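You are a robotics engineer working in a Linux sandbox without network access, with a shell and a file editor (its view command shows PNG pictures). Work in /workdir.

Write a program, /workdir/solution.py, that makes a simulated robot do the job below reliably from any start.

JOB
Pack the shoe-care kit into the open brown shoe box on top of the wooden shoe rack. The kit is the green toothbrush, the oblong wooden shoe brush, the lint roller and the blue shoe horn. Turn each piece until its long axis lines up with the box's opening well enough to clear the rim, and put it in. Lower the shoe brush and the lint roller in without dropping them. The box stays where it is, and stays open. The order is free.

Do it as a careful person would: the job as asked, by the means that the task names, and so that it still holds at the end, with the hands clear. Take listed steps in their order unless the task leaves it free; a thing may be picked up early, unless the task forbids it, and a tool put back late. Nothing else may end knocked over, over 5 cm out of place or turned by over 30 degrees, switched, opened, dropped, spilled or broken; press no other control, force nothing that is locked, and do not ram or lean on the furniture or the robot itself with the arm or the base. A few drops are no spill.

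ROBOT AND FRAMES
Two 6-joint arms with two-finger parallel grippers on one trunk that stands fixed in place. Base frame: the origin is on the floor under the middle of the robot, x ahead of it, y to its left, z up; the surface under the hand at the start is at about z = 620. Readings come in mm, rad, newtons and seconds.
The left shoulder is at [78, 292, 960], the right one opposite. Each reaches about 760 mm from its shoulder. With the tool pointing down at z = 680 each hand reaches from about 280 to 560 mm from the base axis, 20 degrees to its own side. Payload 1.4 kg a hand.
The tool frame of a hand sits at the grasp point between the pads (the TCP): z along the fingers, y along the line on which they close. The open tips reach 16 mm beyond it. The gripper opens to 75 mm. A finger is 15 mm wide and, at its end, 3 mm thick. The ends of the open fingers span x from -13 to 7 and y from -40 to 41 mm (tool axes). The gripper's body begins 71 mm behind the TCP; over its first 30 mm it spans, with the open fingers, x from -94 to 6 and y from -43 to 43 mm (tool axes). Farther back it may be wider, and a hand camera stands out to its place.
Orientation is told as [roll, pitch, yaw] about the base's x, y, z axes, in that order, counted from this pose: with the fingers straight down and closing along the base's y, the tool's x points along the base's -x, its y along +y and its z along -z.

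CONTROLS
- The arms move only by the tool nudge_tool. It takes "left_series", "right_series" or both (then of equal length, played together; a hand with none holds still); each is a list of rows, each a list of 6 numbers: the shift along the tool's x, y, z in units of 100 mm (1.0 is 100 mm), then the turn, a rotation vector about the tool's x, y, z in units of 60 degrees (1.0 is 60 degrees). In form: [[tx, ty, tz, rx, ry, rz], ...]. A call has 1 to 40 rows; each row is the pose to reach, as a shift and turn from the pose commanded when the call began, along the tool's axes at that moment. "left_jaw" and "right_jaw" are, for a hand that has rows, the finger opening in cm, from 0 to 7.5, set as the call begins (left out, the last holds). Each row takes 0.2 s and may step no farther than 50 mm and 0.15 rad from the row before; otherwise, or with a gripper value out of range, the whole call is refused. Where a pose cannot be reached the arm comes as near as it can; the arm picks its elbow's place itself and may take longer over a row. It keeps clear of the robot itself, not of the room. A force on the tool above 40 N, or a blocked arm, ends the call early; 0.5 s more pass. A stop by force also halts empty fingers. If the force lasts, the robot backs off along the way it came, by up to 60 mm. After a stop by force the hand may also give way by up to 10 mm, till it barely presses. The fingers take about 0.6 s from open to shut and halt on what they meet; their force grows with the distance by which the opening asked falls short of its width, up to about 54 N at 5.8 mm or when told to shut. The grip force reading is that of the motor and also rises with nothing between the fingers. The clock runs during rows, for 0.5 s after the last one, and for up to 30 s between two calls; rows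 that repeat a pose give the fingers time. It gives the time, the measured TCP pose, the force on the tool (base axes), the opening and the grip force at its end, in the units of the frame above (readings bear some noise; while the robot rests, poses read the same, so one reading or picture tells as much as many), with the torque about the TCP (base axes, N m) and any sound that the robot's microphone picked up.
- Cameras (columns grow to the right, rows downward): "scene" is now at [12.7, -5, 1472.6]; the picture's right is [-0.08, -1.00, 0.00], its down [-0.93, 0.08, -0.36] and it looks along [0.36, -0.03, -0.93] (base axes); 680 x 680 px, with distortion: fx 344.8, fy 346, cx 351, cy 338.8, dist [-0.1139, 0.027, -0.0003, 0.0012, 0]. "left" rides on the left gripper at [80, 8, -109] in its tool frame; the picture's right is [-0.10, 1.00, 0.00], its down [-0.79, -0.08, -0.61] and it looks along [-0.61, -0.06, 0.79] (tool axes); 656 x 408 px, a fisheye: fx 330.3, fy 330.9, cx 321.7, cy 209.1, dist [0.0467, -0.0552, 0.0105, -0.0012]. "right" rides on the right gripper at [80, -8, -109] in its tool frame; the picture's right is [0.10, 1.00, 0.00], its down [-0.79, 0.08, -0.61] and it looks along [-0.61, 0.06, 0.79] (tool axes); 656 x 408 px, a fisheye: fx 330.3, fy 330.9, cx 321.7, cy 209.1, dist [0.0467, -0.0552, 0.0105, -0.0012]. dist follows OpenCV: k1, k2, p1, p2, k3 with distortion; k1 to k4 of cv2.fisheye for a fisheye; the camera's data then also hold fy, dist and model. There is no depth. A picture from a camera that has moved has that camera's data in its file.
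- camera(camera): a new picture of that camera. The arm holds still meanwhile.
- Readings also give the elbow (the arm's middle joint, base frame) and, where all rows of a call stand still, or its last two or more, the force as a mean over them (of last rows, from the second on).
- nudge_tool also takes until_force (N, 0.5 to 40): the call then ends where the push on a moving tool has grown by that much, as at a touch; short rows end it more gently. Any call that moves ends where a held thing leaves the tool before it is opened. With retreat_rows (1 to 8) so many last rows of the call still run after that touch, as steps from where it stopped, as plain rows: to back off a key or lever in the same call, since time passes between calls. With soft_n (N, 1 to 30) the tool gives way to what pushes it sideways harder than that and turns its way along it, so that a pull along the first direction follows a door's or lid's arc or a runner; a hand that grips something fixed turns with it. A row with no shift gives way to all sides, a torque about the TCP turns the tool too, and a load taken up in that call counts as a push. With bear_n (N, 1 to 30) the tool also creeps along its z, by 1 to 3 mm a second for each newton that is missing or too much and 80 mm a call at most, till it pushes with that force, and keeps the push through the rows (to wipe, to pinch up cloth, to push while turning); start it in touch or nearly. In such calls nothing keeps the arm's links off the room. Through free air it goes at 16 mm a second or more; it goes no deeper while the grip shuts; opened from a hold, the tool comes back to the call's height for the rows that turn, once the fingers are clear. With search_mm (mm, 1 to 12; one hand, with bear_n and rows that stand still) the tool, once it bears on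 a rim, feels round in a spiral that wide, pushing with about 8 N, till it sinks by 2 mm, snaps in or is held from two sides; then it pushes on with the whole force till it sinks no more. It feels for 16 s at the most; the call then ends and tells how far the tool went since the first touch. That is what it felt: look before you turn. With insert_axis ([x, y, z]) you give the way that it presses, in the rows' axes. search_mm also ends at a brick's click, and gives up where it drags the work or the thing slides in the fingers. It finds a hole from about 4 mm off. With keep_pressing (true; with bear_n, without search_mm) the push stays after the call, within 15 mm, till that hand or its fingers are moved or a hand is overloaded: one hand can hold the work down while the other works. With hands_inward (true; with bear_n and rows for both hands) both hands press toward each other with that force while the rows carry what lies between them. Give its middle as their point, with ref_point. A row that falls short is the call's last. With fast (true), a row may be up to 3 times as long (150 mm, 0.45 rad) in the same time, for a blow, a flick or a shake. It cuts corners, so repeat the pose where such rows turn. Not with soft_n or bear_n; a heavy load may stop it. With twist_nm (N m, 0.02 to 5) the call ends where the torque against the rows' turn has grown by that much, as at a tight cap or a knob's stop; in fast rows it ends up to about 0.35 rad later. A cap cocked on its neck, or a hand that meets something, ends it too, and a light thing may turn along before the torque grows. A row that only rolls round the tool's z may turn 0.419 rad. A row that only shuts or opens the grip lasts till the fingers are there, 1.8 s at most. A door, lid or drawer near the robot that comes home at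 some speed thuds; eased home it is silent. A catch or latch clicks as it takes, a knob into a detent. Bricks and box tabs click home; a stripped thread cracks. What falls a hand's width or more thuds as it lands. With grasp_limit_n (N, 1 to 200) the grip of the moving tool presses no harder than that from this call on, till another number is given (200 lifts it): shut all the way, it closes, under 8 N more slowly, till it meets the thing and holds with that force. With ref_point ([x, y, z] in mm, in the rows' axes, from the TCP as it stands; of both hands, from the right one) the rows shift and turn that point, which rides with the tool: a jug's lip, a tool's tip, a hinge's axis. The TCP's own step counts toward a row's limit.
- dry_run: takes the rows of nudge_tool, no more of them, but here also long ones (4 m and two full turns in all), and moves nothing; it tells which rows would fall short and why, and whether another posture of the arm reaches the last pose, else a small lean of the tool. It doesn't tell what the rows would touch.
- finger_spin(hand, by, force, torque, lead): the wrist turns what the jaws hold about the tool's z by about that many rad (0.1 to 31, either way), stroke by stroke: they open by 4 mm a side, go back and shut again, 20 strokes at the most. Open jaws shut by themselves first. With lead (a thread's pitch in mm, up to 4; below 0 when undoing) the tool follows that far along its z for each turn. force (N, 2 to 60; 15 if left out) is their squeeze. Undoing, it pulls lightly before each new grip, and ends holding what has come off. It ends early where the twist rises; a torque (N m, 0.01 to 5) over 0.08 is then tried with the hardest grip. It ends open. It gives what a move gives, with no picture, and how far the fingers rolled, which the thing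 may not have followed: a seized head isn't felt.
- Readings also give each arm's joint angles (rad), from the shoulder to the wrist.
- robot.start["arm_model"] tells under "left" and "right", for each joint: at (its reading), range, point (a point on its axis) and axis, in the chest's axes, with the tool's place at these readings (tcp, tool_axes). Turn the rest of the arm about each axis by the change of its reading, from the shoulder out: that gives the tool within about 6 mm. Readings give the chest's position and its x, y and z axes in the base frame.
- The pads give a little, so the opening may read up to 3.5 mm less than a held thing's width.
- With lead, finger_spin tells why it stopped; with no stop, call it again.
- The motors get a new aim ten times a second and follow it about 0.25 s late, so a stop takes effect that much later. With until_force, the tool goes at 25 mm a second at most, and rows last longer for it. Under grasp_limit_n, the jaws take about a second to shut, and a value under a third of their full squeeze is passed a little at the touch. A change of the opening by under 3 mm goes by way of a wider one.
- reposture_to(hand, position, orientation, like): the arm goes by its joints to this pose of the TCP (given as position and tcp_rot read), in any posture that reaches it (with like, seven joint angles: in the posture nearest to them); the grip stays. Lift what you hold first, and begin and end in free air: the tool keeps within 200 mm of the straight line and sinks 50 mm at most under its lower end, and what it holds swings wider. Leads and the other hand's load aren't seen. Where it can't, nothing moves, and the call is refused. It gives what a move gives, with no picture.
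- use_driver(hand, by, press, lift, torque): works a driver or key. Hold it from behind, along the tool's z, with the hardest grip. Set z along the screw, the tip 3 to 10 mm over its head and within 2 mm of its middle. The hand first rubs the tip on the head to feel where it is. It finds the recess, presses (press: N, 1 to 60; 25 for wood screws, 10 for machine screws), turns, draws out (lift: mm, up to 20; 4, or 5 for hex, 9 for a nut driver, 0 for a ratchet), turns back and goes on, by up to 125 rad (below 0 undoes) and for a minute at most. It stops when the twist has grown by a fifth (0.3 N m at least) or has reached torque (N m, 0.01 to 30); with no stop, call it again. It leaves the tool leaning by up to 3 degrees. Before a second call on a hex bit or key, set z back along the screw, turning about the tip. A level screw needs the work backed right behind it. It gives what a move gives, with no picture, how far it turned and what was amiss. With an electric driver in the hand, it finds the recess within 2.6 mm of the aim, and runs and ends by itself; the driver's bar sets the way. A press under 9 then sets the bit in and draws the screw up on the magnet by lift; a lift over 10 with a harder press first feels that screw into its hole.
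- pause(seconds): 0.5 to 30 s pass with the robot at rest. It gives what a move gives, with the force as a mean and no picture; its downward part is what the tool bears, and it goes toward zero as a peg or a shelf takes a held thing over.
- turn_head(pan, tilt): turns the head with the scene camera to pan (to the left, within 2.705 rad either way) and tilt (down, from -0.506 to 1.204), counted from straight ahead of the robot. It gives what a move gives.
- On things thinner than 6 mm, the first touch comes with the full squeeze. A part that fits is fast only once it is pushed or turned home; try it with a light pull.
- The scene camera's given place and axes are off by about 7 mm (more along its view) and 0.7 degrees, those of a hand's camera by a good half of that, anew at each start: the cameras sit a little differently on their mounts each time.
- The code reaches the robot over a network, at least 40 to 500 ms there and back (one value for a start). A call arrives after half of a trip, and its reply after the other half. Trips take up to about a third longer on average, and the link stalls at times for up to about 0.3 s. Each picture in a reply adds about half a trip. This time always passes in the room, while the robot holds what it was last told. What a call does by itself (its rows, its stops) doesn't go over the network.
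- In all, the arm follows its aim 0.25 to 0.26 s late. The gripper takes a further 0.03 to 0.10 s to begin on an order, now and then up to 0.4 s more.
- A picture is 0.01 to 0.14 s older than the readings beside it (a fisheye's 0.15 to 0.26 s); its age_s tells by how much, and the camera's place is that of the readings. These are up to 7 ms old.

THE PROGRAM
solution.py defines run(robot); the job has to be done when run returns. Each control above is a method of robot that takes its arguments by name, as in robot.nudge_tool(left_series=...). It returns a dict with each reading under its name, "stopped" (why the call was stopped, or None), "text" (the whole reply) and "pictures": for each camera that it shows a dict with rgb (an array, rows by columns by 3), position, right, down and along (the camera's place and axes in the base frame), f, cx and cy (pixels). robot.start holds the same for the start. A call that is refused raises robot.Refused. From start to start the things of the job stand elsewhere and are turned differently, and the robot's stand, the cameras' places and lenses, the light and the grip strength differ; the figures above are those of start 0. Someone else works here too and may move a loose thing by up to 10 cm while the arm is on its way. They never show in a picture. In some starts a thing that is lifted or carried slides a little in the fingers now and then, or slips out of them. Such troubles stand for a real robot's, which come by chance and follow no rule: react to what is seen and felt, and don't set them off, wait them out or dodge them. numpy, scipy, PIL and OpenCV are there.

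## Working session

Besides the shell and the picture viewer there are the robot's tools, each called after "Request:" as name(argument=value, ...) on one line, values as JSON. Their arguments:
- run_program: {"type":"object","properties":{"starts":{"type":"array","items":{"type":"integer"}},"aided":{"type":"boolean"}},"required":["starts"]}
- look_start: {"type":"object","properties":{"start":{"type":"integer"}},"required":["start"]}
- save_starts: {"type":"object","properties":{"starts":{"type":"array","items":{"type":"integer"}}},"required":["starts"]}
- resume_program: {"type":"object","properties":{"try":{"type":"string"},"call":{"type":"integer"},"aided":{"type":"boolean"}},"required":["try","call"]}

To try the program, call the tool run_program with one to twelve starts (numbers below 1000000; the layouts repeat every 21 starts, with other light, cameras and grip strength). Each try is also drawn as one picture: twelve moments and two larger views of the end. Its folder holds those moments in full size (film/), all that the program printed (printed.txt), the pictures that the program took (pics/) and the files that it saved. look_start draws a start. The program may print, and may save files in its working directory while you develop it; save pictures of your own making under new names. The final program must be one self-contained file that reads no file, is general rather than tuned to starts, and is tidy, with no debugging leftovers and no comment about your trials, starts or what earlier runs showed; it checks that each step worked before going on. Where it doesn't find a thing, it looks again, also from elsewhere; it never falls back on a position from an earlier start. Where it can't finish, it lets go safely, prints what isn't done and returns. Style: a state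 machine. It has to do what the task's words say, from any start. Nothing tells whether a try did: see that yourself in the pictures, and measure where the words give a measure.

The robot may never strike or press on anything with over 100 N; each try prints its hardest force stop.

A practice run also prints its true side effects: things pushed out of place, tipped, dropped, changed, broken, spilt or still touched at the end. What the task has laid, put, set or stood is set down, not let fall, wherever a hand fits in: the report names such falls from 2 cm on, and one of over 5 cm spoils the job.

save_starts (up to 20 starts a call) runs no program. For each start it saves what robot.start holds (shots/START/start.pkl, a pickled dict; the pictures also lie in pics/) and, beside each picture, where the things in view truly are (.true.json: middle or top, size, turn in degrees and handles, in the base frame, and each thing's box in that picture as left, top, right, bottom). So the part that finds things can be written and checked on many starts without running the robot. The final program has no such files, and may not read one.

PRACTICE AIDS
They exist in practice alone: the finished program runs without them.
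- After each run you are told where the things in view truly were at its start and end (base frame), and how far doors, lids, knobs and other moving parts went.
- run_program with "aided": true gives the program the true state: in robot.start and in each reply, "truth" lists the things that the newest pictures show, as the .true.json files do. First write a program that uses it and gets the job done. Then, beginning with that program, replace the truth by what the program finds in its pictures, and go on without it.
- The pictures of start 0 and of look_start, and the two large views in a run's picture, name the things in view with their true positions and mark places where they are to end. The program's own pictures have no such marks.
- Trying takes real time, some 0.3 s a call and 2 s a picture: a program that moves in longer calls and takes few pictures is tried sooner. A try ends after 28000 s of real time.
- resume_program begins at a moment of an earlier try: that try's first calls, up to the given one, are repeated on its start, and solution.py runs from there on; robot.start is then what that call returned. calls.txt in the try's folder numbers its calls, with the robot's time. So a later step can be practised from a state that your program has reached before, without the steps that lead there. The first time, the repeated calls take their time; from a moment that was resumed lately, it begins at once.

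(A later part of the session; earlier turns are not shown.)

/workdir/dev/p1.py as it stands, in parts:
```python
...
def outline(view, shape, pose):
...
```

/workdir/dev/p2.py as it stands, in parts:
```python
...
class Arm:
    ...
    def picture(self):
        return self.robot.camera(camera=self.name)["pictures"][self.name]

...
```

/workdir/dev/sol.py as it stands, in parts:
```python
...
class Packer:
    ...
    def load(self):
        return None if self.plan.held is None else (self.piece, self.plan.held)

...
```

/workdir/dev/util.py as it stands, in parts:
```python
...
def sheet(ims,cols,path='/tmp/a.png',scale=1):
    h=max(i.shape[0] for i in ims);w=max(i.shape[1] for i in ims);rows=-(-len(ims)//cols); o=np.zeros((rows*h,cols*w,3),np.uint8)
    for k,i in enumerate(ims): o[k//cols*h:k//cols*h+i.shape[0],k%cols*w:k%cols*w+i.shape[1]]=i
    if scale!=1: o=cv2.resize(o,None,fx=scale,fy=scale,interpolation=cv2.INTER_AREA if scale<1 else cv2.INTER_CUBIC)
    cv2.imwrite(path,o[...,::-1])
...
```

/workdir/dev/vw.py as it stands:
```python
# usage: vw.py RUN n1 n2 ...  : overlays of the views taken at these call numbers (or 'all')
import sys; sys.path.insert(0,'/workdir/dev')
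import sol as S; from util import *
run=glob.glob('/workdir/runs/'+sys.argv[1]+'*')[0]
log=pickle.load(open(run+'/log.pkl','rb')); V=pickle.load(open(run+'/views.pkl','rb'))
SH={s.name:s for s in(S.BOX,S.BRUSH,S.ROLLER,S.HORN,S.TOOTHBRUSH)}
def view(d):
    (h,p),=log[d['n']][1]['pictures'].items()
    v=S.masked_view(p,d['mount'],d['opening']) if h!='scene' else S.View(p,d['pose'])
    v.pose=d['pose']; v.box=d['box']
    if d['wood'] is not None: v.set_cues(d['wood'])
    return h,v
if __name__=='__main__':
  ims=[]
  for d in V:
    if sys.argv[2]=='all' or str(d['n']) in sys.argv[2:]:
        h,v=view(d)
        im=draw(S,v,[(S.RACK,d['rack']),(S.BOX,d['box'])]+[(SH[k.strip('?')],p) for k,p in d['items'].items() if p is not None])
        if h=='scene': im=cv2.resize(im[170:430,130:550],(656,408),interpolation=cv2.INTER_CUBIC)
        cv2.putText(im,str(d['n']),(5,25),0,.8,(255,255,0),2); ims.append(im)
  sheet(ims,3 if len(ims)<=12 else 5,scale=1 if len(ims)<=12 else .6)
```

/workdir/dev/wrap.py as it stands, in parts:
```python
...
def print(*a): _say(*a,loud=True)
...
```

```bash
cd /workdir; ls runs; cat runs/009_start1/trace.txt | cut -c1-220
```

```text
003_start0
004_start0
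004_start16
004_start2
004_start4
005_start2
006_start2
007_start2
008_start1
008_start10
008_start11
008_start12
008_start3
008_start5
008_start6
008_start7
008_start8
008_start9
009_start1
[0 t0] SURVEY 
[1 t2]   move l 1 [280 410 960   0   0   0] ok err [-0.2  1.1 -2.5] lag [ 0.2 -1.1  2.5] w 75.0
[2 t5]   move r 1 [ 280 -410  960    0    0    0] ok err [-2.8  0.   0.5] lag [ 2.8  0.  -0.5] w 75.0
[4 t6]   head rack [427  14 620   0] 0.77 box [393  14 620  11] 0.78 truth [396.0, 19.0, 678.0] -169.0 tilt 0
[4 t6]   search shoe horn  [ 402 -273  628  -90] 0.94/1.00 truth [404.0, -264.0, 628.0] -90.0 tilt 0
[4 t6]   search toothbrush  [ 306 -260  628   55] 0.86/1.00 truth [310.0, -254.0, 628.0] 54.0 tilt 0
[4 t6]   search lint roller  [495 316 646 -99] 0.80/1.00 truth [495.0, 317.0, 646.0] -99.0 tilt 0
[4 t6]   search shoe brush  [336 297 641  82] 0.76/1.00 truth [336.0, 303.0, 641.0] -99.0 tilt 0
[6 t13]   move l 1 [302 244 950   0   0   0] ok err [-2.9 -1.1  2.3] lag [3.1 0.  0.2] w 75.0
[7 t13]   learn [-3.5 -1.9  0.8] [-0.   1.2  3.1]
[7 t13]   view l sure rack 0.71/0.72 box 0.72/0.81 [393  14 620  11] truth [396.0, 19.0, 678.0] -169.0 tilt 0
[7 t13]   track lint roller True [492 311 646 -99] 0.86/0.74 truth [495.0, 317.0, 646.0] -99.0 tilt 0
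[7 t13]   track shoe brush True [331 298 641  80] 0.56/1.00 truth [336.0, 303.0, 641.0] -99.0 tilt 0
[9 t16]   move l 1 [280 410 960   0   0   0] ok err [ 0.4 -0.8 -1. ] lag [2.8 0.9 1.1] w 75.0
[10 t18]   move r 1 [ 302 -216  950    0    0    0] ok err [ 1.8 -0.6 -0.8] lag [1.  0.6 0.3] w 75.0
[11 t18]   learn [-2.9 -7.1  1.7] [-1.3 -0.2 -2.7]
[11 t18]   view r sure rack 0.73/0.69 box 0.78/0.76 [393  13 620  11] truth [396.0, 19.0, 678.0] -169.0 tilt 0
[11 t18]   track shoe horn True [ 400 -273  628  -90] 0.93/1.00 truth [404.0, -264.0, 628.0] -90.0 tilt 0
[11 t18]   track toothbrush True [ 306 -260  628   55] 0.85/1.00 truth [310.0, -254.0, 628.0] 54.0 tilt 0
[11 t18] CHOOSE 
[11 t18] APPROACH shoe horn r lane 0 strain 0.22 grip [-22.  -1.   0.  13.] spot [-35. -34.  17.  -8.  -1.]
[12 t21]   jaw 75 -> 75.0
[13 t25]   move r 1 [ 399 -250  792    0   -1   90] ok err [2.3 1.5 4.1] lag [-1.3 -0.9 -3.8] w 75.0
[14 t25]   learn [-3.7  0.3  0.4] [ 0.1  0.5 -0. ]
[14 t25]   view r sure rack 0.77/0.23 box 0.86/0.19 [393  13 620  11] truth [396.0, 19.0, 678.0] -169.0 tilt 0
[14 t25]   track shoe horn True [ 399 -275  628  -90] 0.92/0.74 truth [404.0, -264.0, 628.0] -90.0 tilt 0
[14 t25] DESCEND shoe horn r lane 0 strain 0.22 grip [-29.   0.  -1.  13.] spot [-35. -34.  16.  -7.  -0.]
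[15 t27]   jaw 70 -> 70.0
[16 t28]   move r 1 [ 399 -248  792    1    0   90] ok err [-2.5 -0.7 -1.3] lag [ 1.3 -0.2 -2.5] w 70.0
[17 t34]   move r 1 [ 399 -248  681    1    0   90] ok err [-0.8  1.2  0.8] lag [ 2.1 -1.4 -3.2] w 70.0
[18 t34]   learn [-0.1 -0.6  0.5] [-0.1 -0.   0.1]
[18 t34]   view r sure rack 0.82/0.21 box 0.00/0.09 [393  13 620  11] truth [396.0, 19.0, 678.0] -169.0 tilt 0
[18 t34]   track shoe horn False [ 399 -275  628  -90] 0.02/0.75 truth [488.0, -264.0, 628.0] 252.0 tilt 0
[18 t34]   search shoe horn  [ 481 -274  628 -109] 0.92/0.75 truth [488.0, -264.0, 628.0] 252.0 tilt 0
[18 t34] BACK_OFF 
[19 t36]   jaw 70 -> 70.0
[20 t37]   move r 1 [ 399 -248  699    1    1   90] ok err [-1.7 -1.2 -8.3] lag [ 3.8 -0.2  5.1] w 70.0
[21 t39]   move r 1 [ 397 -249  802    1    1   90] ok err [ 0.6 -0.3 -0.2] lag [3.2 0.1 5.3] w 70.0
[22 t41]   jaw 75 -> 75.0
[23 t41]   learn [-0.3  0.2 -0.9] [ 0.1  0.  -0.1]
[23 t41]   view r sure rack 0.77/0.24 box 0.85/0.21 [393  13 620  11] truth [396.0, 19.0, 678.0] -169.0 tilt 0
[23 t41]   track shoe horn True [ 481 -275  628 -109] 0.92/0.72 truth [488.0, -264.0, 628.0] 252.0 tilt 0
[23 t41] CHOOSE 
[23 t41] APPROACH shoe horn r lane 0 strain 0.26 grip [-12.   0.   9.  11.] spot [-24.  31.  -9.  10.   0.]
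[24 t44]   jaw 75 -> 75.0
[26 t52]   move r 2 [ 482 -273  792    9   -3 -109] ok err [4.4 1.6 7.3] lag [-1.1 -1.5 -2. ] w 75.0
[27 t52]   learn [1.1 1.1 1. ] [-0.   0.2 -0.1]
[27 t52]   view r sure rack 0.82/0.28 box 0.00/0.09 [392  13 620  11] truth [396.0, 19.0, 678.0] -169.0 tilt 0
[27 t52]   track shoe horn True [ 482 -272  628 -109] 0.91/1.00 truth [488.0, -264.0, 628.0] 252.0 tilt 0
[27 t52] DESCEND shoe horn r lane 0 strain 0.26 grip [-13.  -0.  12.  12.] spot [-32.  31.  -9.  11.   0.]
[28 t54]   jaw 64 -> 63.9
[29 t55]   move r 1 [ 483 -271  792   11   -4 -109] ok err [2.1 0.  3.9] lag [-3.2 -1.6 -5.9] w 63.9
[30 t61]   move r 1 [ 483 -271  681   11   -4 -109] ok err [-3.3  0.3 -3.4] lag [ 0.  -1.9 -2.5] w 63.9
[31 t61]   learn [ 0.6  1.4 -0.3] [-0.   0.1  0.1]
[31 t61]   view r sure rack 0.79/0.22 box 0.00/0.00 [392  13 620  11] truth [396.0, 19.0, 678.0] -169.0 tilt 0
[31 t61]   track shoe horn True [ 482 -273  628 -109] 0.91/0.90 truth [488.0, -264.0, 628.0] 252.0 tilt 0
[32 t62]   move r 1 [ 483 -271  676   11   -4 -109] ok err [ 2.3 -0.   1.4] lag [-2.3 -1.9 -3.9] w 63.9
[33 t64]   move r 1 [ 484 -265  647   11   -4 -109] ok err [-2.2 -3.5 -1.1] lag [-0.1  1.6 -2.8] w 63.9
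[34 t64]   learn [-0.1  0.   0.2] [-0.1 -0.1 -0. ]
[34 t64]   view r sure rack 0.76/0.14 box 0.00/0.00 [392  13 620  11] truth [396.0, 19.0, 678.0] -169.0 tilt 0
[34 t64]   track shoe horn True [ 481 -273  628 -108] 0.89/0.79 truth [488.0, -264.0, 628.0] 252.0 tilt 0
[36 t68]   touch [ 485 -263  637   11   -4 -108] height 2.8 err [-0.9 -2.8  2.8] press 9.8 w 63.8
[36 t68] GRIP 
[37 t69]   jaw 0 -> 40.3
[37 t69] LIFT 
[38 t72]   move r 1 [ 472 -267  794   12   -4 -109] ok err [-0.4  2.2 -8.3] lag [ 0.3 -0.5  5.5] w 40.3
[39 t72]   learn [ 0.3 -0.1 -0.2] [-0.1  0.1  0. ]
[39 t72]   view r sure rack 0.74/0.29 box 0.00/0.10 [392  13 620  11] truth [396.0, 19.0, 678.0] -169.0 tilt 0
[39 t72]   held shoe horn  change [1.1 0.2 3.3] [ 0.   0.6 -0.9] 0.86/0.61 [ 469 -272  774 -108] truth [476.0, -261.0, 773.0] 252.0 tilt 1
[39 t72] CARRY 
[40 t78]   move r 2 [350  36 796   9  11   0] ok err [ 2.6 -1.3  8.5] lag [-2.2  0.7 -3.1] w 40.3
[41 t78]   learn [ 1.3 -4.8 -1.9] [-0.7 -0.8 -0.1]
[41 t78]   view r sure rack 0.65/0.52 box 0.64/0.36 [392  14 620  11] truth [396.0, 19.0, 678.0] -169.0 tilt 0
[41 t78]   held shoe horn  change [-0.6 -0.  -0.7] [ 0.   1.8 -0.1] 0.92/0.61 [363  32 792   0] truth [361.0, 37.0, 791.0] 0.0 tilt 9
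[41 t78] LOWER shoe horn r lane 0 strain 0.26 grip [-13.  -0.  12.  12.] spot [-27.  31. -12.  10.   0.]
[42 t80]   move r 1 [350  37 795  10   9   0] ok err [ 0.6 -0.3  0.3] lag [-2.9  1.  -3.3] w 40.3
[43 t85]   move r 1 [350  37 692  10   9   0] ok err [-2.1 -1.1  0.6] lag [-0.8  2.1 -3.9] w 40.3
[44 t85]   learn [-0.6 -0.8 -1.6] [-0.2 -0.   0.1]
[44 t85]   view r sure rack 0.49/0.34 box 0.61/0.15 [392  14 620  11] truth [396.0, 19.0, 678.0] -169.0 tilt 0
[44 t85]   held shoe horn  change [-0.1 -0.   0.6] [-0.   0.6  0.1] 0.90/0.63 [357  37 680   0] truth [357.0, 42.0, 680.0] 0.0 tilt 9
[45 t86]   move r 1 [345  37 684  10   9   0] ok err [ 3.1  2.8 -0.6] lag [-3.9 -0.7 -3.4] w 40.3
[46 t90]    STOP stopped in row 6 (right hand): the force on the tool changed by as much as was asked; the commanded pose now lies on the row's line, as far along as t [[1.1, -0.6, -0.6], [1.5, 0.8, -0.7]]
[47 t91]    STOP stopped in row 3 (right hand): the force on the tool changed by as much as was asked; the commanded pose now lies on the row's line, as far along as t [[0.0, -0.4, 0.1], [1.4, 1.3, 0.1]]
[47 t91]   touch [345  37 642  10   9   0] height 4.3 err [-1.7 -0.4  4.3] press -2.6 w 40.3
[47 t91] RELEASE shoe horn r lane 0 strain 0.26 grip [-13.  -0.  12.  12.] spot [-32.  31. -12.  10.   0.]
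[49 t94]   jaw 54 -> 54.2
[50 t95]   move r 1 [346  35 663  10  10  -1] ok err [ -6.1  -1.9 -12. ] lag [2.2 1.2 8.7] w 54.2
[51 t98]   move r 1 [340  33 802   9  11  -1] ok err [-0.  -1.4  0.7] lag [2.1 2.6 8. ] w 54.2
[51 t98] CONFIRM 
[52 t99]   jaw 75 -> 75.0
[53 t99]   learn [-1.   2.1  0.2] [0.1 0.1 0.2]
[53 t99]   view r sure rack 0.62/0.47 box 0.68/0.31 [391  12 620  11] truth [396.0, 17.0, 678.0] -169.0 tilt 0
[53 t99]   track shoe horn True [348  37 631  -1] 0.91/1.00 truth [352.0, 42.0, 632.0] 0.0 tilt 0
[53 t99] CHOOSE 
[53 t99] APPROACH toothbrush r lane 0 strain 0.21 grip [-30.   0.  -1.  12.] spot [ 32. -38.  -0.  -8.  -1.]
[54 t102]   jaw 75 -> 75.0
[55 t105]   move r 1 [ 288 -286  792    1   -1   55] ok err [3.  4.9 7.3] lag [-0.8 -2.3  0.5] w 75.0
[56 t105]   learn [0.2 2.2 1.4] [ 0.7 -0.2  0. ]
[56 t105]   view r sure rack 0.74/0.30 box 0.79/0.20 [391  12 620  11] truth [396.0, 17.0, 678.0] -169.0 tilt 0
[56 t105]   track toothbrush True [ 304 -260  628   54] 0.86/0.93 truth [310.0, -254.0, 628.0] 54.0 tilt 0
[56 t105] DESCEND toothbrush r lane 0 strain 0.21 grip [-31.   0.  -1.  12.] spot [ 32. -38.  -0.  -8.  -0.]
[57 t107]   jaw 38 -> 38.1
[58 t108]   move r 1 [ 286 -286  792    1   -1   54] ok err [ 1.8 -0.2  2.4] lag [-2.7 -2.1 -2. ] w 38.1
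[59 t114]   move r 1 [ 286 -286  681    1   -1   54] ok err [-2.6 -0.6  0.8] lag [ 0.  -1.5 -2.7] w 38.1
[60 t114]   learn [ 3.2 -0.4  0.3] [ 0.   0.1 -0.2]
[60 t114]   view r sure rack 0.75/0.26 box 0.00/0.02 [391  11 620  11] truth [396.0, 17.0, 678.0] -169.0 tilt 0
[60 t114]   track toothbrush True [ 305 -259  628   54] 0.86/1.00 truth [310.0, -254.0, 628.0] 54.0 tilt 0
[61 t115]   move r 1 [ 287 -285  676    1   -1   54] ok err [ 1.6 -0.9 -0.3] lag [-1.6 -0.6 -2.4] w 38.1
[62 t118]   move r 1 [ 287 -285  646    1   -1   54] ok err [-0.9 -0.8 -0.3] lag [-0.8  0.2 -2.1] w 38.1
[63 t118]   learn [ 0.9 -1.4  0.4] [ 0.1  0.1 -0. ]
[63 t118]   view r sure rack 0.75/0.23 box 0.00/0.00 [391  11 620  11] truth [396.0, 17.0, 678.0] -169.0 tilt 0
[63 t118]   track toothbrush True [ 306 -260  628   54] 0.86/0.90 truth [310.0, -254.0, 628.0] 54.0 tilt 0
[65 t121]   touch [ 288 -285  636    1   -1   54] height 0.5 err [ 0.1 -1.2  0.5] press 7.5 w 37.7
[65 t121] GRIP 
[66 t122]   jaw 0 -> 13.9
[66 t122] LIFT 
[67 t126]   move r 1 [ 289 -286  795    0    0   54] ok err [-1.7 -0.8 -5.5] lag [0.9 1.  3.5] w 13.9
[68 t126]   learn [-1.7  0.8 -0.8] [ 0.3 -0.1  0.2]
[68 t126]   view r sure rack 0.75/0.38 box 0.67/0.22 [392  12 620  11] truth [396.0, 17.0, 678.0] -169.0 tilt 0
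[68 t126]   held toothbrush  change [ 1.9  0.5 -1.1] [-0.   3.3 -1.1] 0.87/0.49 [ 302 -262  781   55] truth [308.0, -255.0, 780.0] 55.0 tilt 2
[68 t126] CARRY 
[69 t130]   move r 1 [396 -26 790  -8  -6  10] ok err [3.  1.2 7.3] lag [-2.1 -0.2 -3.9] w 13.9
[70 t130]   learn [-0.4 -1.5 -0.4] [-0.5  0.3  0. ]
[70 t130]   view r sure rack 0.80/0.40 box 0.66/0.46 [391  12 620  11] truth [396.0, 17.0, 678.0] -169.0 tilt 0
[70 t130]   held toothbrush  change [ 1.3 -0.4 -1.6] [0.  1.7 0.1] 0.81/0.49 [426 -22 794  11] truth [433.0, -16.0, 790.0] 12.0 tilt 9
[70 t130] LOWER toothbrush r lane 0 strain 0.23 grip [-31.   0.  -1.  12.] spot [ 25. -34.  -1.  -6.   1.]
[72 t133]   move r 1 [394 -22 789  -5  -7  10] ok err [1.7 2.8 3.2] lag [-1.4  1.3  4.4] w 13.9
[73 t138]   move r 1 [394 -22 689  -5  -7  10] ok err [-1.2  0.6  7.1] lag [-0.3  0.7 -2.8] w 13.9
[74 t138]   learn [-0.2 -0.5  0.1] [-0.1  0.1 -0. ]
[74 t138]   view r sure rack 0.76/0.13 box 0.68/0.18 [391  12 620  11] truth [396.0, 17.0, 678.0] -169.0 tilt 0
[74 t138]   held toothbrush  change [-0.5  0.1  0.5] [ 0.  -0.8  0.1] 0.85/0.48 [421 -17 693  11] truth [427.0, -11.0, 690.0] 11.0 tilt 7
[75 t140]   move r 1 [399 -21 681  -5  -6  10] ok err [1.1 1.9 0.2] lag [-1.4 -1.2 -3. ] w 13.9
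[78 t146]   touch [399 -21 639  -5  -6  10] height 3.4 err [0.6 0.6 3.4] press 14.4 w 13.9
[78 t146] RELEASE toothbrush r lane 0 strain 0.23 grip [-31.   0.  -1.  12.] spot [ 31. -34.  -1.  -6.   1.]
[80 t148]   jaw 28 -> 27.9
[81 t150]   move r 1 [400 -18 660  -6  -6  10] ok err [ -2.2  -3.6 -10.8] lag [0.8 2.5 7.8] w 27.9
[82 t152]   move r 1 [398 -21 802  -6  -5  11] ok err [ 0.8 -0.5 -0.5] lag [-0.1  3.   8.3] w 27.9
[82 t152] CONFIRM 
[83 t154]   jaw 75 -> 74.6
[84 t154]   learn [-0.2 -0.4 -0.6] [-0.1  0.1 -0. ]
[84 t154]   view r sure rack 0.77/0.40 box 0.68/0.49 [391  12 620  11] truth [396.0, 18.0, 678.0] -169.0 tilt 0
[84 t154]   track toothbrush True [429 -16 637  11] 0.89/0.97 truth [435.0, -10.0, 632.0] 12.0 tilt 0
[84 t154] CHOOSE 
[84 t154] APPROACH lint roller l lane 1 strain 0.30 grip [-47.  10.  -1.  12.] spot [15. 29.  5.  7.  1.]
[85 t160]   jaw 75 -> 75.0
[86 t163]   move r 2 [ 280 -410  960    0    0    0] ok err [1.2 2.7 3.1] lag [-1.3  0.2  5.2] w 74.6
[87 t167]   move l 1 [492 360 792  -3 -10 -99] ok err [-1.1  4.1  4.8] lag [ 3.9 -3.3 -3.7] w 75.0
[88 t167]   view l UNSURE rack 0.27/0.29 box 0.00/0.15 [391  12 620  11] truth [396.0, 18.0, 678.0] -169.0 tilt 0
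[88 t167]   track lint roller True [ 495  315  646 -100] 0.72/1.00 truth [495.0, 317.0, 646.0] -99.0 tilt 0
[88 t167] DESCEND lint roller l lane 1 strain 0.30 grip [-47.  10.  -1.  12.] spot [15. 29.  6.  6.  0.]
[89 t170]   jaw 48 -> 47.9
[90 t171]   move l 1 [ 495  364  792   -3  -10 -100] ok err [-0.6  0.3 -1.9] lag [ 4.5 -3.7 -1.7] w 47.9
[91 t176]   move l 1 [ 495  364  691   -3  -10 -100] ok err [2.6 0.8 1.5] lag [ 1.9 -4.5 -3.2] w 47.9
[92 t176]   learn [-1.8  2.7  3. ] [ 0.3  0.5 -0.1]
[92 t176]   view l sure rack 0.50/0.26 box 0.00/0.00 [391  12 620  11] truth [396.0, 18.0, 678.0] -169.0 tilt 0
[92 t176]   track lint roller True [ 490  313  646 -101] 0.52/0.80 truth [495.0, 317.0, 646.0] -99.0 tilt 0
[94 t179]   move l 1 [ 492  361  686   -3  -10 -101] ok err [-0.2 -0.2 -1.5] lag [-3.3 -6.1 -4.5] w 47.9
[95 t182]   move l 1 [ 499  359  647   -3  -10 -101] ok err [-4.8 -0.5 -0.6] lag [ 1.5 -5.6 -3.9] w 47.9
[96 t182]   view l UNSURE rack 0.39/0.25 box 0.00/0.00 [391  12 620  11] truth [396.0, 18.0, 678.0] -169.0 tilt 0
[96 t182]   track lint roller False [ 490  313  646 -101] 0.06/0.51 truth [495.0, 317.0, 646.0] -99.0 tilt 0
[96 t182]   search lint roller  [ 294  322  645 -173] 0.53/0.39 truth [495.0, 317.0, 646.0] -99.0 tilt 0
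[96 t182] BACK_OFF 
[97 t184]   jaw 48 -> 47.9
[98 t186]   move l 1 [ 491  359  662   -3  -10 -101] ok err [ -2.5  -1.2 -10.1] lag [ 4.  -4.4  6.3] w 47.9
[99 t188]   move l 1 [ 489  358  802   -3   -9 -101] ok err [-0.  -0.6 -1.5] lag [ 4.  -3.8  7.8] w 47.9
[100 t190]   jaw 75 -> 75.0
[100 t190] CHOOSE 
[100 t190] SEARCH 
[101 t194]   move l 1 [280 410 960   0   0   0] ok err [ 1.9 -5.2  3.9] lag [2.2 1.4 4. ] w 75.0
[103 t195]   head rack [427  14 620   0] 0.78 box [393  13 620  11] 0.76 truth [396.0, 18.0, 678.0] -169.0 tilt 0
[103 t195]   search lint roller inside [414 -26 652   0] 0.16/1.00 truth [495.0, 317.0, 646.0] -99.0 tilt 0
[103 t195]   search lint roller  [495 315 646 -99] 0.78/1.00 truth [495.0, 317.0, 646.0] -99.0 tilt 0
[103 t195] CHOOSE 
[103 t195] APPROACH lint roller l lane 1 strain 0.27 grip [-51.  11.  -1.  11.] spot [16. 30.  6. 11.  2.]
[104 t203]   jaw 75 -> 75.0
[105 t207]   move l 1 [494 368 792  -3 -11 -99] ok err [0.1 5.6 7.1] lag [ 2.1 -4.2 -3.2] w 75.0
[106 t207]   learn [-0.2 -0.5  0.3] [-0.8  0.1  0.2]
[106 t207]   view l sure rack 0.64/0.40 box 0.00/0.14 [393  13 620  11] truth [396.0, 18.0, 678.0] -169.0 tilt 0
[106 t207]   track lint roller True [ 491  313  646 -100] 0.72/1.00 truth [495.0, 317.0, 646.0] -99.0 tilt 0
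[106 t207] DESCEND lint roller l lane 1 strain 0.29 grip [-53.  10.  -0.  11.] spot [15. 29.  5.  7.  1.]
[107 t209]   jaw 48 -> 47.9
[108 t210]   move l 1 [ 492  367  792   -2  -10 -100] ok err [ 1.8 -2.  -0.6] lag [ 0.4 -2.2 -2.6] w 47.9
[109 t215]   move l 1 [ 492  367  691   -2  -10 -100] ok err [-1.5 -0.4  1. ] lag [ 1.9 -1.8 -3.6] w 47.9
[110 t215]   learn [-0.3  1.1 -0.1] [ 0.  -0.  -0.1]
[110 t215]   view l sure rack 0.50/0.27 box 0.00/0.00 [393  13 620  11] truth [396.0, 18.0, 678.0] -169.0 tilt 0
[110 t215]   track lint roller True [ 490  313  646 -101] 0.53/0.79 truth [495.0, 317.0, 646.0] -99.0 tilt 0
[111 t217]   move l 1 [ 492  366  686   -2  -10 -101] ok err [-1.2  1.4 -0.8] lag [ 3.  -3.2 -2.8] w 47.9
[112 t220]   move l 1 [ 499  364  647   -2  -10 -101] ok err [2.4 0.7 0.5] lag [ 0.6 -3.9 -3.3] w 47.9
[113 t220]   view l UNSURE rack 0.36/0.25 box 0.00/0.00 [393  13 620  11] truth [396.0, 18.0, 678.0] -169.0 tilt 0
[113 t220]   track lint roller False [ 490  313  646 -101] 0.07/0.52 truth [495.0, 317.0, 646.0] -99.0 tilt 0
[113 t220]   search lint roller  [ 290  321  645 -172] 0.51/0.38 truth [495.0, 317.0, 646.0] -99.0 tilt 0
[113 t220] BACK_OFF 
[114 t222]   jaw 48 -> 47.9
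[115 t224]   move l 1 [ 499  365  663   -2  -10 -101] ok err [ 0.1 -0.5 -7.6] lag [ 0.5 -3.4  4.3] w 47.9
[116 t226]   move l 1 [ 499  365  802   -2  -10 -101] ok err [-3.8 -0.5 -3.3] lag [ 4.3 -2.9  7.7] w 47.9
[117 t228]   jaw 75 -> 75.0
[117 t228] CHOOSE 
[117 t228] SEARCH 
[118 t232]   move l 1 [280 410 960   0   0   0] ok err [ 3.5 -3.8  5.4] lag [0.8 1.  2.3] w 75.0
[120 t233]   head rack [427  14 620   0] 0.77 box [393  13 620  11] 0.77 truth [396.0, 18.0, 678.0] -169.0 tilt 0
[120 t233]   search lint roller inside [422 -35 652  11] 0.16/1.00 truth [495.0, 317.0, 646.0] -99.0 tilt 0
[120 t233]   search lint roller  [495 315 646 -99] 0.78/1.00 truth [495.0, 317.0, 646.0] -99.0 tilt 0
[120 t233] CHOOSE 
[120 t233] APPROACH lint roller l lane 1 strain 0.29 grip [-49.  13.  -1.  11.] spot [16. 31.  6. 11.  1.]
[121 t241]   jaw 75 -> 75.0
[122 t245]   move l 1 [492 366 792  -3 -13 -99] ok err [-1.8  4.8  3.9] lag [ 2.6 -3.8 -1.7] w 75.0
[123 t245]   learn [-0.4  0.1  0.1] [-0.2  0.1  0.1]
[123 t245]   view l sure rack 0.64/0.40 box 0.00/0.11 [393  13 620  11] truth [396.0, 18.0, 678.0] -169.0 tilt 0
[123 t245]   track lint roller True [ 491  314  646 -100] 0.70/1.00 truth [495.0, 317.0, 646.0] -99.0 tilt 0
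[123 t245] DESCEND lint roller l lane 1 strain 0.27 grip [-47.   9.  -1.  11.] spot [16. 29.  6.  7.  1.]
[124 t247]   jaw 47 -> 46.9
[125 t249]   move l 1 [ 492  362  792   -3   -9 -100] ok err [1.3 0.2 0.2] lag [ 1.3 -4.1 -2. ] w 46.9
[126 t254]   move l 1 [ 492  362  691   -3   -9 -100] ok err [ 0.2 -0.7  1.5] lag [ 1.1 -3.4 -3.5] w 46.9
[127 t254]   learn [ 0.1  1.1 -0.1] [ 0.1 -0.1 -0.1]
[127 t254]   view l sure rack 0.49/0.28 box 0.00/0.00 [393  13 620  11] truth [396.0, 18.0, 678.0] -169.0 tilt 0
[127 t254]   track lint roller True [ 489  313  646 -101] 0.54/0.82 truth [495.0, 317.0, 646.0] -99.0 tilt 0
[128 t256]   move l 1 [ 492  362  686   -3   -9 -101] ok err [ 0.7 -0.2 -0. ] lag [ 0.4 -3.2 -3.4] w 46.9
[129 t258]   move l 1 [ 498  360  647   -3   -9 -101] ok err [ 0.1  0.4 -0.3] lag [ 0.3 -3.6 -3.1] w 46.9
[130 t258]   view l UNSURE rack 0.38/0.25 box 0.00/0.00 [393  13 620  11] truth [396.0, 18.0, 678.0] -169.0 tilt 0
[130 t258]   track lint roller False [ 489  313  646 -101] 0.06/0.53 truth [495.0, 317.0, 646.0] -99.0 tilt 0
[130 t258]   search lint roller  [ 293  321  645 -171] 0.52/0.44 truth [495.0, 317.0, 646.0] -99.0 tilt 0
[130 t258] BACK_OFF 
[131 t261]   jaw 47 -> 46.9
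[132 t262]   move l 1 [ 496  361  662   -3   -9 -101] ok err [ -3.   -0.6 -10.1] lag [ 3.3 -3.   7. ] w 46.9
[133 t265]   move l 1 [ 493  360  802   -3   -8 -101] ok err [-1.4 -0.8 -0.5] lag [ 4.7 -2.2  7.6] w 46.9
[134 t266]   jaw 75 -> 75.0
[134 t266] CHOOSE 
[134 t266] SEARCH 
[135 t270]   move l 1 [280 410 960   0   0   0] ok err [ 6.2 -2.6  4.6] lag [-1.6  0.6  3. ] w 75.0
[137 t271]   head rack [427  14 620   0] 0.78 box [393  13 620  11] 0.77 truth [396.0, 18.0, 678.0] -169.0 tilt 0
[137 t271]   search lint roller inside [422 -35 652  11] 0.16/1.00 truth [495.0, 317.0, 646.0] -99.0 tilt 0
[137 t271]   search lint roller  [495 315 646 -99] 0.79/1.00 truth [495.0, 317.0, 646.0] -99.0 tilt 0
[137 t271] CHOOSE 
[137 t271] APPROACH lint roller l lane 1 strain 0.29 grip [-49.  13.  -1.  11.] spot [16. 31.  6. 11.  1.]
[138 t280]   jaw 75 -> 75.0
[139 t284]   move l 1 [492 366 792  -3 -13 -99] ok err [-5.1  4.1  4.2] lag [ 3.5 -3.7 -1.2] w 75.0
[140 t284]   learn [-0.3  0.1  0.3] [-0.2 -0.1  0.1]
[140 t284]   view l sure rack 0.61/0.36 box 0.00/0.11 [393  13 620  11] truth [396.0, 18.0, 678.0] -169.0 tilt 0
[140 t284]   track lint roller True [ 491  314  646 -100] 0.71/1.00 truth [495.0, 317.0, 646.0] -99.0 tilt 0
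[140 t284] DESCEND lint roller l lane 1 strain 0.29 grip [-51.  10.  -1.  11.] spot [15. 31.  6.  9.  1.]
[141 t286]   jaw 48 -> 47.9
[142 t287]   move l 1 [ 492  366  792   -2   -9 -100] ok err [3.7 0.3 1.6] lag [-0.2 -3.9 -2.9] w 47.9
[143 t292]   move l 1 [ 492  366  691   -2   -9 -100] ok err [-2.7 -0.3 -1.6] lag [ 2.4 -3.6 -1.2] w 47.9
[144 t292]   learn [ 0.   0.5 -0.2] [ 0.1 -0.1 -0. ]
[144 t292]   view l sure rack 0.50/0.27 box 0.00/0.00 [393  13 620  11] truth [396.0, 18.0, 678.0] -169.0 tilt 0
[144 t292]   track lint roller True [ 489  313  646 -101] 0.50/0.79 truth [495.0, 317.0, 646.0] -99.0 tilt 0
[145 t294]   move l 1 [ 492  365  686   -3   -9 -101] ok err [0.9 0.8 0.9] lag [ 1.6 -4.4 -2.1] w 47.9
[146 t297]   move l 1 [ 498  363  647   -3   -9 -101] ok err [-1.   0.7  0.9] lag [ 2.5 -5.1 -3. ] w 47.9
[147 t297]   view l UNSURE rack 0.38/0.25 box 0.00/0.00 [393  13 620  11] truth [396.0, 18.0, 678.0] -169.0 tilt 0
[147 t297]   track lint roller False [ 489  313  646 -101] 0.05/0.52 truth [495.0, 317.0, 646.0] -99.0 tilt 0
[147 t297]   search lint roller  [ 288  315  646 -176] 0.54/0.36 truth [495.0, 317.0, 646.0] -99.0 tilt 0
[147 t297] BACK_OFF 
[148 t299]   jaw 48 -> 47.9
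[149 t301]   move l 1 [ 495  364  664   -3   -9 -101] ok err [ 0.3 -1.  -7.6] lag [ 2.3 -4.   4.6] w 47.9
[150 t304]   move l 1 [ 495  363  802   -2   -9 -101] ok err [-2.8 -0.6 -2.4] lag [ 5.1 -3.4  7.1] w 47.9
[151 t305]   jaw 75 -> 75.0
[151 t305] CHOOSE 
[151 t305] SEARCH 
[152 t309]   move l 1 [280 410 960   0   0   0] ok err [ 6.7 -3.   2.8] lag [-1.6 -0.3  4.2] w 75.0
[154 t311]   head rack [427  14 620   0] 0.78 box [393  13 620  11] 0.77 truth [396.0, 18.0, 678.0] -169.0 tilt 0
[154 t311]   search lint roller inside [418 -26 653   0] 0.17/1.00 truth [495.0, 317.0, 646.0] -99.0 tilt 0
[154 t311]   search lint roller  [495 315 646 -99] 0.78/1.00 truth [495.0, 317.0, 646.0] -99.0 tilt 0
[154 t311] CHOOSE 
[154 t311] APPROACH shoe brush l lane -1 strain 0.33 grip [ 8.  1.  0. 12.] spot [-14. -25.   0.  -8.   0.]
[155 t319]   jaw 75 -> 75.0
[156 t323]   move l 1 [ 332  305  792    0   -1 -100] ok err [-1.   0.5  6. ] lag [-0.6 -0.9 -1.9] w 75.0
[157 t323]   learn [ 0.1 -2.  -0.7] [0.4 0.1 0.3]
[157 t323]   view l sure rack 0.85/0.29 box 0.74/0.29 [392  13 620  11] truth [396.0, 18.0, 678.0] -169.0 tilt 0
[157 t323]   track shoe brush True [331 297 641  80] 0.73/0.86 truth [336.0, 303.0, 641.0] -99.0 tilt 0
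[157 t323] DESCEND shoe brush l lane -1 strain 0.33 grip [-1.  0. -1. 12.] spot [-14. -25.   0.  -8.   0.]
[158 t325]   jaw 74 -> 75.0
[159 t326]   move l 1 [ 331  297  792   -1    0 -100] ok err [-1.4  1.9 -2. ] lag [ 0.8 -2.7  0.2] w 75.0
[160 t331]   move l 1 [ 331  297  697   -1    0 -100] ok err [0.3 0.7 0.5] lag [ 0.5 -3.4 -0.3] w 75.0
[161 t331]   learn [ 0.2 -0.6  0.2] [ 0.2 -0.   0. ]
[161 t331]   view l sure rack 0.83/0.22 box 0.70/0.15 [393  13 620  11] truth [396.0, 18.0, 678.0] -169.0 tilt 0
[161 t331]   track shoe brush True [330 299 641  80] 0.76/0.89 truth [336.0, 303.0, 641.0] -99.0 tilt 0
[162 t332]   move l 1 [ 330  299  692   -1    0 -100] ok err [ 3.  -1.4  0.7] lag [-2.4 -2.  -1.1] w 75.0
[163 t335]   move l 1 [ 330  298  652   -1    0 -100] ok err [-2.1  0.6 -0.1] lag [-0.3 -2.6 -1. ] w 75.0
[164 t335]   learn [ 0.1 -0.8 -0.5] [ 0.1 -0.1  0. ]
[164 t335]   view l sure rack 0.80/0.14 box 0.00/0.08 [393  14 620  11] truth [396.0, 18.0, 678.0] -169.0 tilt 0
[164 t335]   track shoe brush True [330 303 641  80] 0.66/0.73 truth [336.0, 303.0, 641.0] -99.0 tilt 0
[164 t335] GRIP 
[165 t338]   jaw 0 -> 49.1
[165 t338] LIFT 
[166 t341]   move l 1 [ 330  298  809   -1    0 -100] ok err [-4.7  0.1 -6.8] lag [ 4.4 -2.6  6. ] w 49.1
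[167 t341]   learn [ 0.2  0.2 -0.1] [-0.   0.1  0.1]
[167 t341]   view l sure rack 0.50/0.27 box 0.65/0.36 [393  14 620  11] truth [396.0, 18.0, 678.0] -169.0 tilt 0
[167 t341]   held shoe brush  change [ 0.3 -0.2 -2.5] [-0.  -0.5 -0.4] 0.70/0.38 [326 304 793  81] truth [331.0, 304.0, 790.0] -100.0 tilt 1
[167 t341] CARRY 
[168 t346]   move l 1 [364 -18 809  -8  -2  11] ok err [6.7 1.6 2.5] lag [-2.4 -4.2  3.4] w 49.1
[169 t346]   learn [ 0.5  4.2 -3. ] [ 1.6 -0.4 -0.2]
[169 t346]   view l sure rack 0.79/0.46 box 0.57/0.37 [393  13 620  11] truth [396.0, 18.0, 678.0] -169.0 tilt 0
[169 t346]   held shoe brush  change [ 3.3  0.3 -0.3] [-0.  -1.4  0.2] 0.83/0.37 [ 362  -15  800 -169] truth [373.0, -10.0, 796.0] 11.0 tilt 7
[169 t346] LOWER shoe brush l lane -1 strain 0.32 grip [-1.  0. -1. 12.] spot [-40. -25.   0.  -8.   0.]
[170 t348]   move l 1 [368 -17 808  -8  -1  11] ok err [-1.8 -0.7  0. ] lag [-0.6 -3.4  3.3] w 49.1
[171 t353]   move l 1 [368 -17 704  -8  -1  11] ok err [-3.1  0.7  0.9] lag [ 2.6 -4.2  2.5] w 49.1
[172 t353]   learn [-0.  -0.3  0.1] [ 0.2  0.1 -0.2]
[172 t353]   view l sure rack 0.71/0.25 box 0.61/0.20 [393  13 620  11] truth [396.0, 18.0, 678.0] -169.0 tilt 0
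[172 t353]   held shoe brush  change [-0.9  0.2 -1.2] [ 0.  -0.4  0.1] 0.84/0.35 [ 356  -19  699 -169] truth [365.0, -14.0, 694.0] 11.0 tilt 7
[173 t355]   move l 1 [367 -17 696  -9   0  11] ok err [ 2.8 -2.5  1.6] lag [-0.1 -1.6  0.9] w 49.1
[174 t358]    STOP stopped in row 5 (left hand): the force on the tool changed by as much as was asked; the commanded pose now lies on the row's line, as far along as th [[2.2, -1.8, -0.7], [0.2, -0.1, -0.3]]
[175 t359]    STOP stopped in row 2 (left hand): the force on the tool changed by as much as was asked; the commanded pose now lies on the row's line, as far along as th [[-1.8, 0.6, 1.9], [-0.7, -0.2, -0.4]]
[175 t359]   touch [367 -17 654  -9   0  11] height 14.0 err [-0.4  0.1 14. ] press 2.1 w 49.1
[175 t359] RELEASE shoe brush l lane -1 strain 0.32 grip [-1.  0. -1. 12.] spot [-40. -26.   0.  -9.  -0.]
[177 t362]   jaw 63 -> 63.2
[178 t363]   move l 1 [366 -14 684 -10   0  11] ok err [-1.   0.9 -6.1] lag [ 0.8 -2.6  6.9] w 63.2
[179 t366]   move l 1 [365 -13 802  -9   1  11] ok err [-0.6  2.1 -2.7] lag [ 1.4 -4.6  9.7] w 63.1
[179 t366] CONFIRM 
[180 t367]   jaw 75 -> 75.0
[181 t367]   learn [-0.6 -0.8 -0. ] [-0.   0.3 -0. ]
[181 t367]   view l sure rack 0.77/0.37 box 0.63/0.34 [393  14 620  11] truth [396.0, 18.0, 678.0] -169.0 tilt 0
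[181 t367]   track shoe brush True [ 358  -10  658 -167] 0.88/0.86 truth [364.0, -7.0, 651.0] 13.0 tilt 17
[181 t367] CHOOSE 
[181 t367] INSPECT 
[182 t371]   move l 1 [280 410 960   0   0   0] ok err [ 2.3 -4.4 12.1] lag [-0.9 -0.2 -2.4] w 75.0
[184 t372]   head rack [427  14 620   0] 0.78 box [393  12 620  11] 0.77 truth [396.0, 18.0, 678.0] -169.0 tilt 0
[184 t372]   search shoe horn  [565 289 628  82] 0.06/1.00 truth [352.0, 42.0, 632.0] 0.0 tilt 0
[184 t372]   search toothbrush  [ 292 -364  628   90] 0.11/1.00 truth [435.0, -10.0, 632.0] 12.0 tilt 1
[184 t372]   search shoe brush  [546 223 641  88] 0.56/0.65 truth [364.0, -7.0, 651.0] 13.0 tilt 17
[184 t372] Not packed: lint roller.
[184 t372] surv choo | horn desc back choo | horn OK |brush OK |oller desc back choo sear choo |oller desc back choo sear choo |oller desc back choo sear choo |oller desc back choo sear choo |brush OK insp calls 184 t 37
```

```bash
cd /workdir/dev; python vw.py 009 88 92 96 106 110 5 10 16 20
```

```text
(no output)
```

View /tmp/a.png

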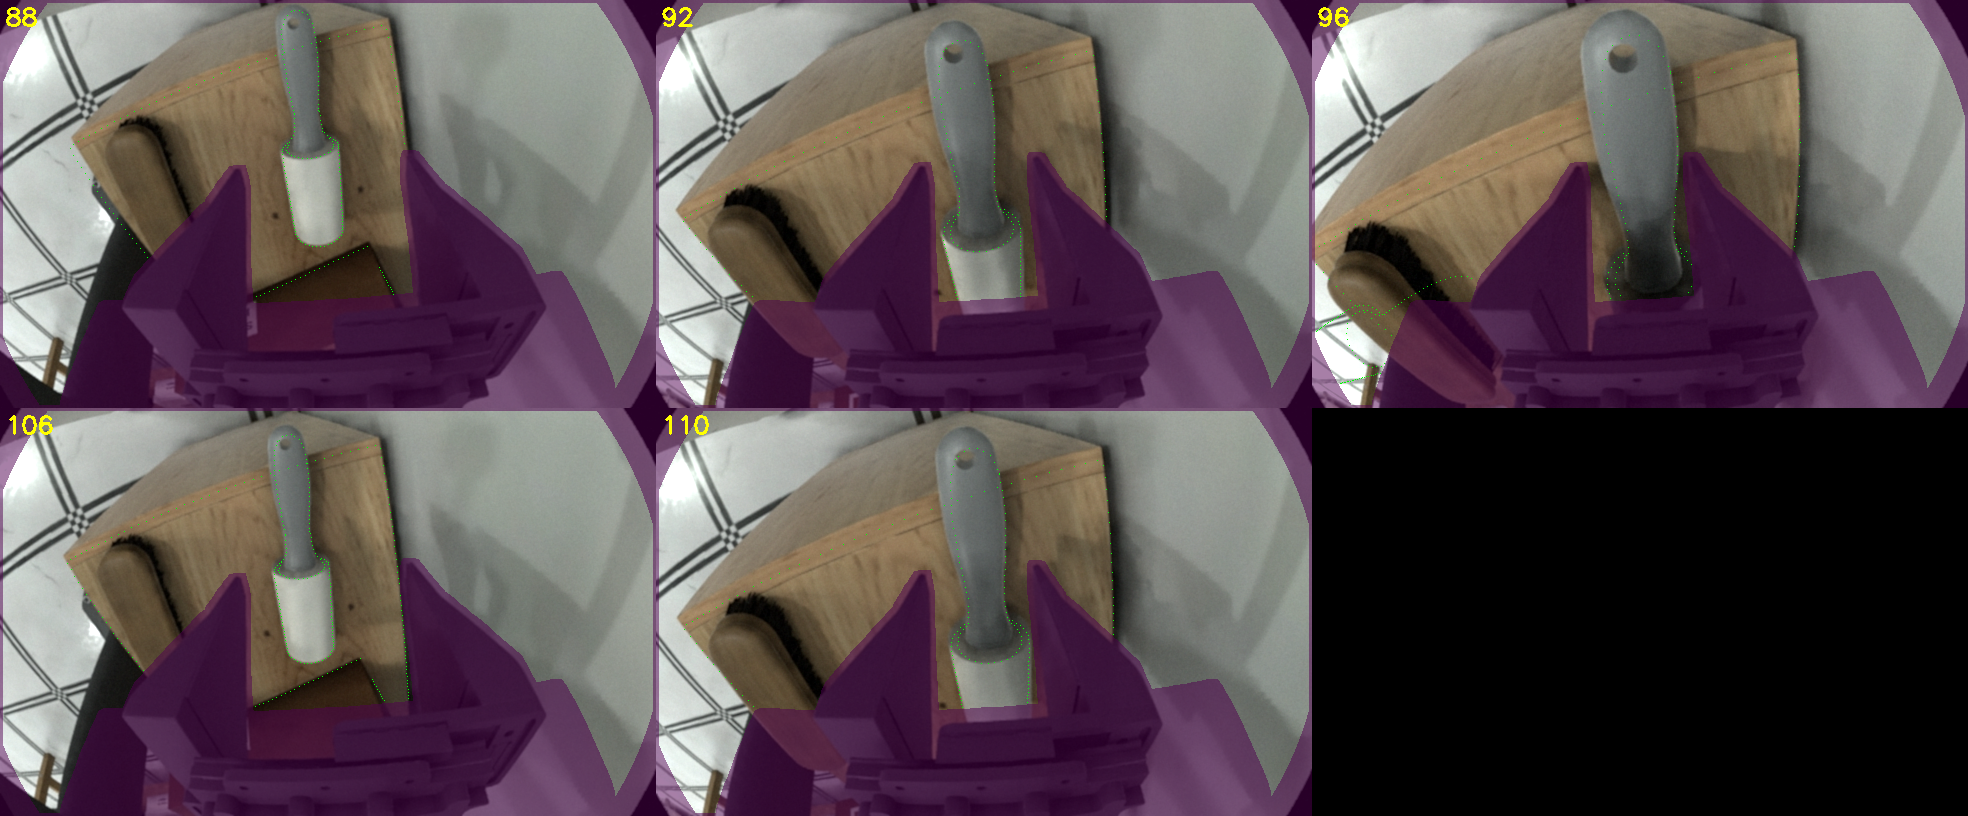

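```bash
cd /workdir/dev; cat > t20.py <<'E'
import sys; sys.argv=['x','009','all']
from vw import *
ims=[]
for d in V:
    if d['n'] in (88,106,110,96):
        h,v=view(d)
        im=v.picture['rgb']; im=np.clip(im*(115/im.mean()),0,255).astype(np.uint8)
        im=cv2.resize(im[:260,:500],None,fx=2,fy=2,interpolation=cv2.INTER_CUBIC)
        for sh,p in [(S.RACK,d['rack'])]:
            for u in S.outline(v,sh,p).pixels: cv2.circle(im,(int(2*u[0]+.5),int(2*u[1]+.5)),2,(0,255,0),-1)
        ims.append(im)
sheet(ims,2)
E
python t20.py; cat ../shots/1/pics/*scene.true.json | python -c "
import json,sys
for t in json.load(sys.stdin): print(t)" 2>/dev/null | cut -c1-250
```

```text
time_s
things
```

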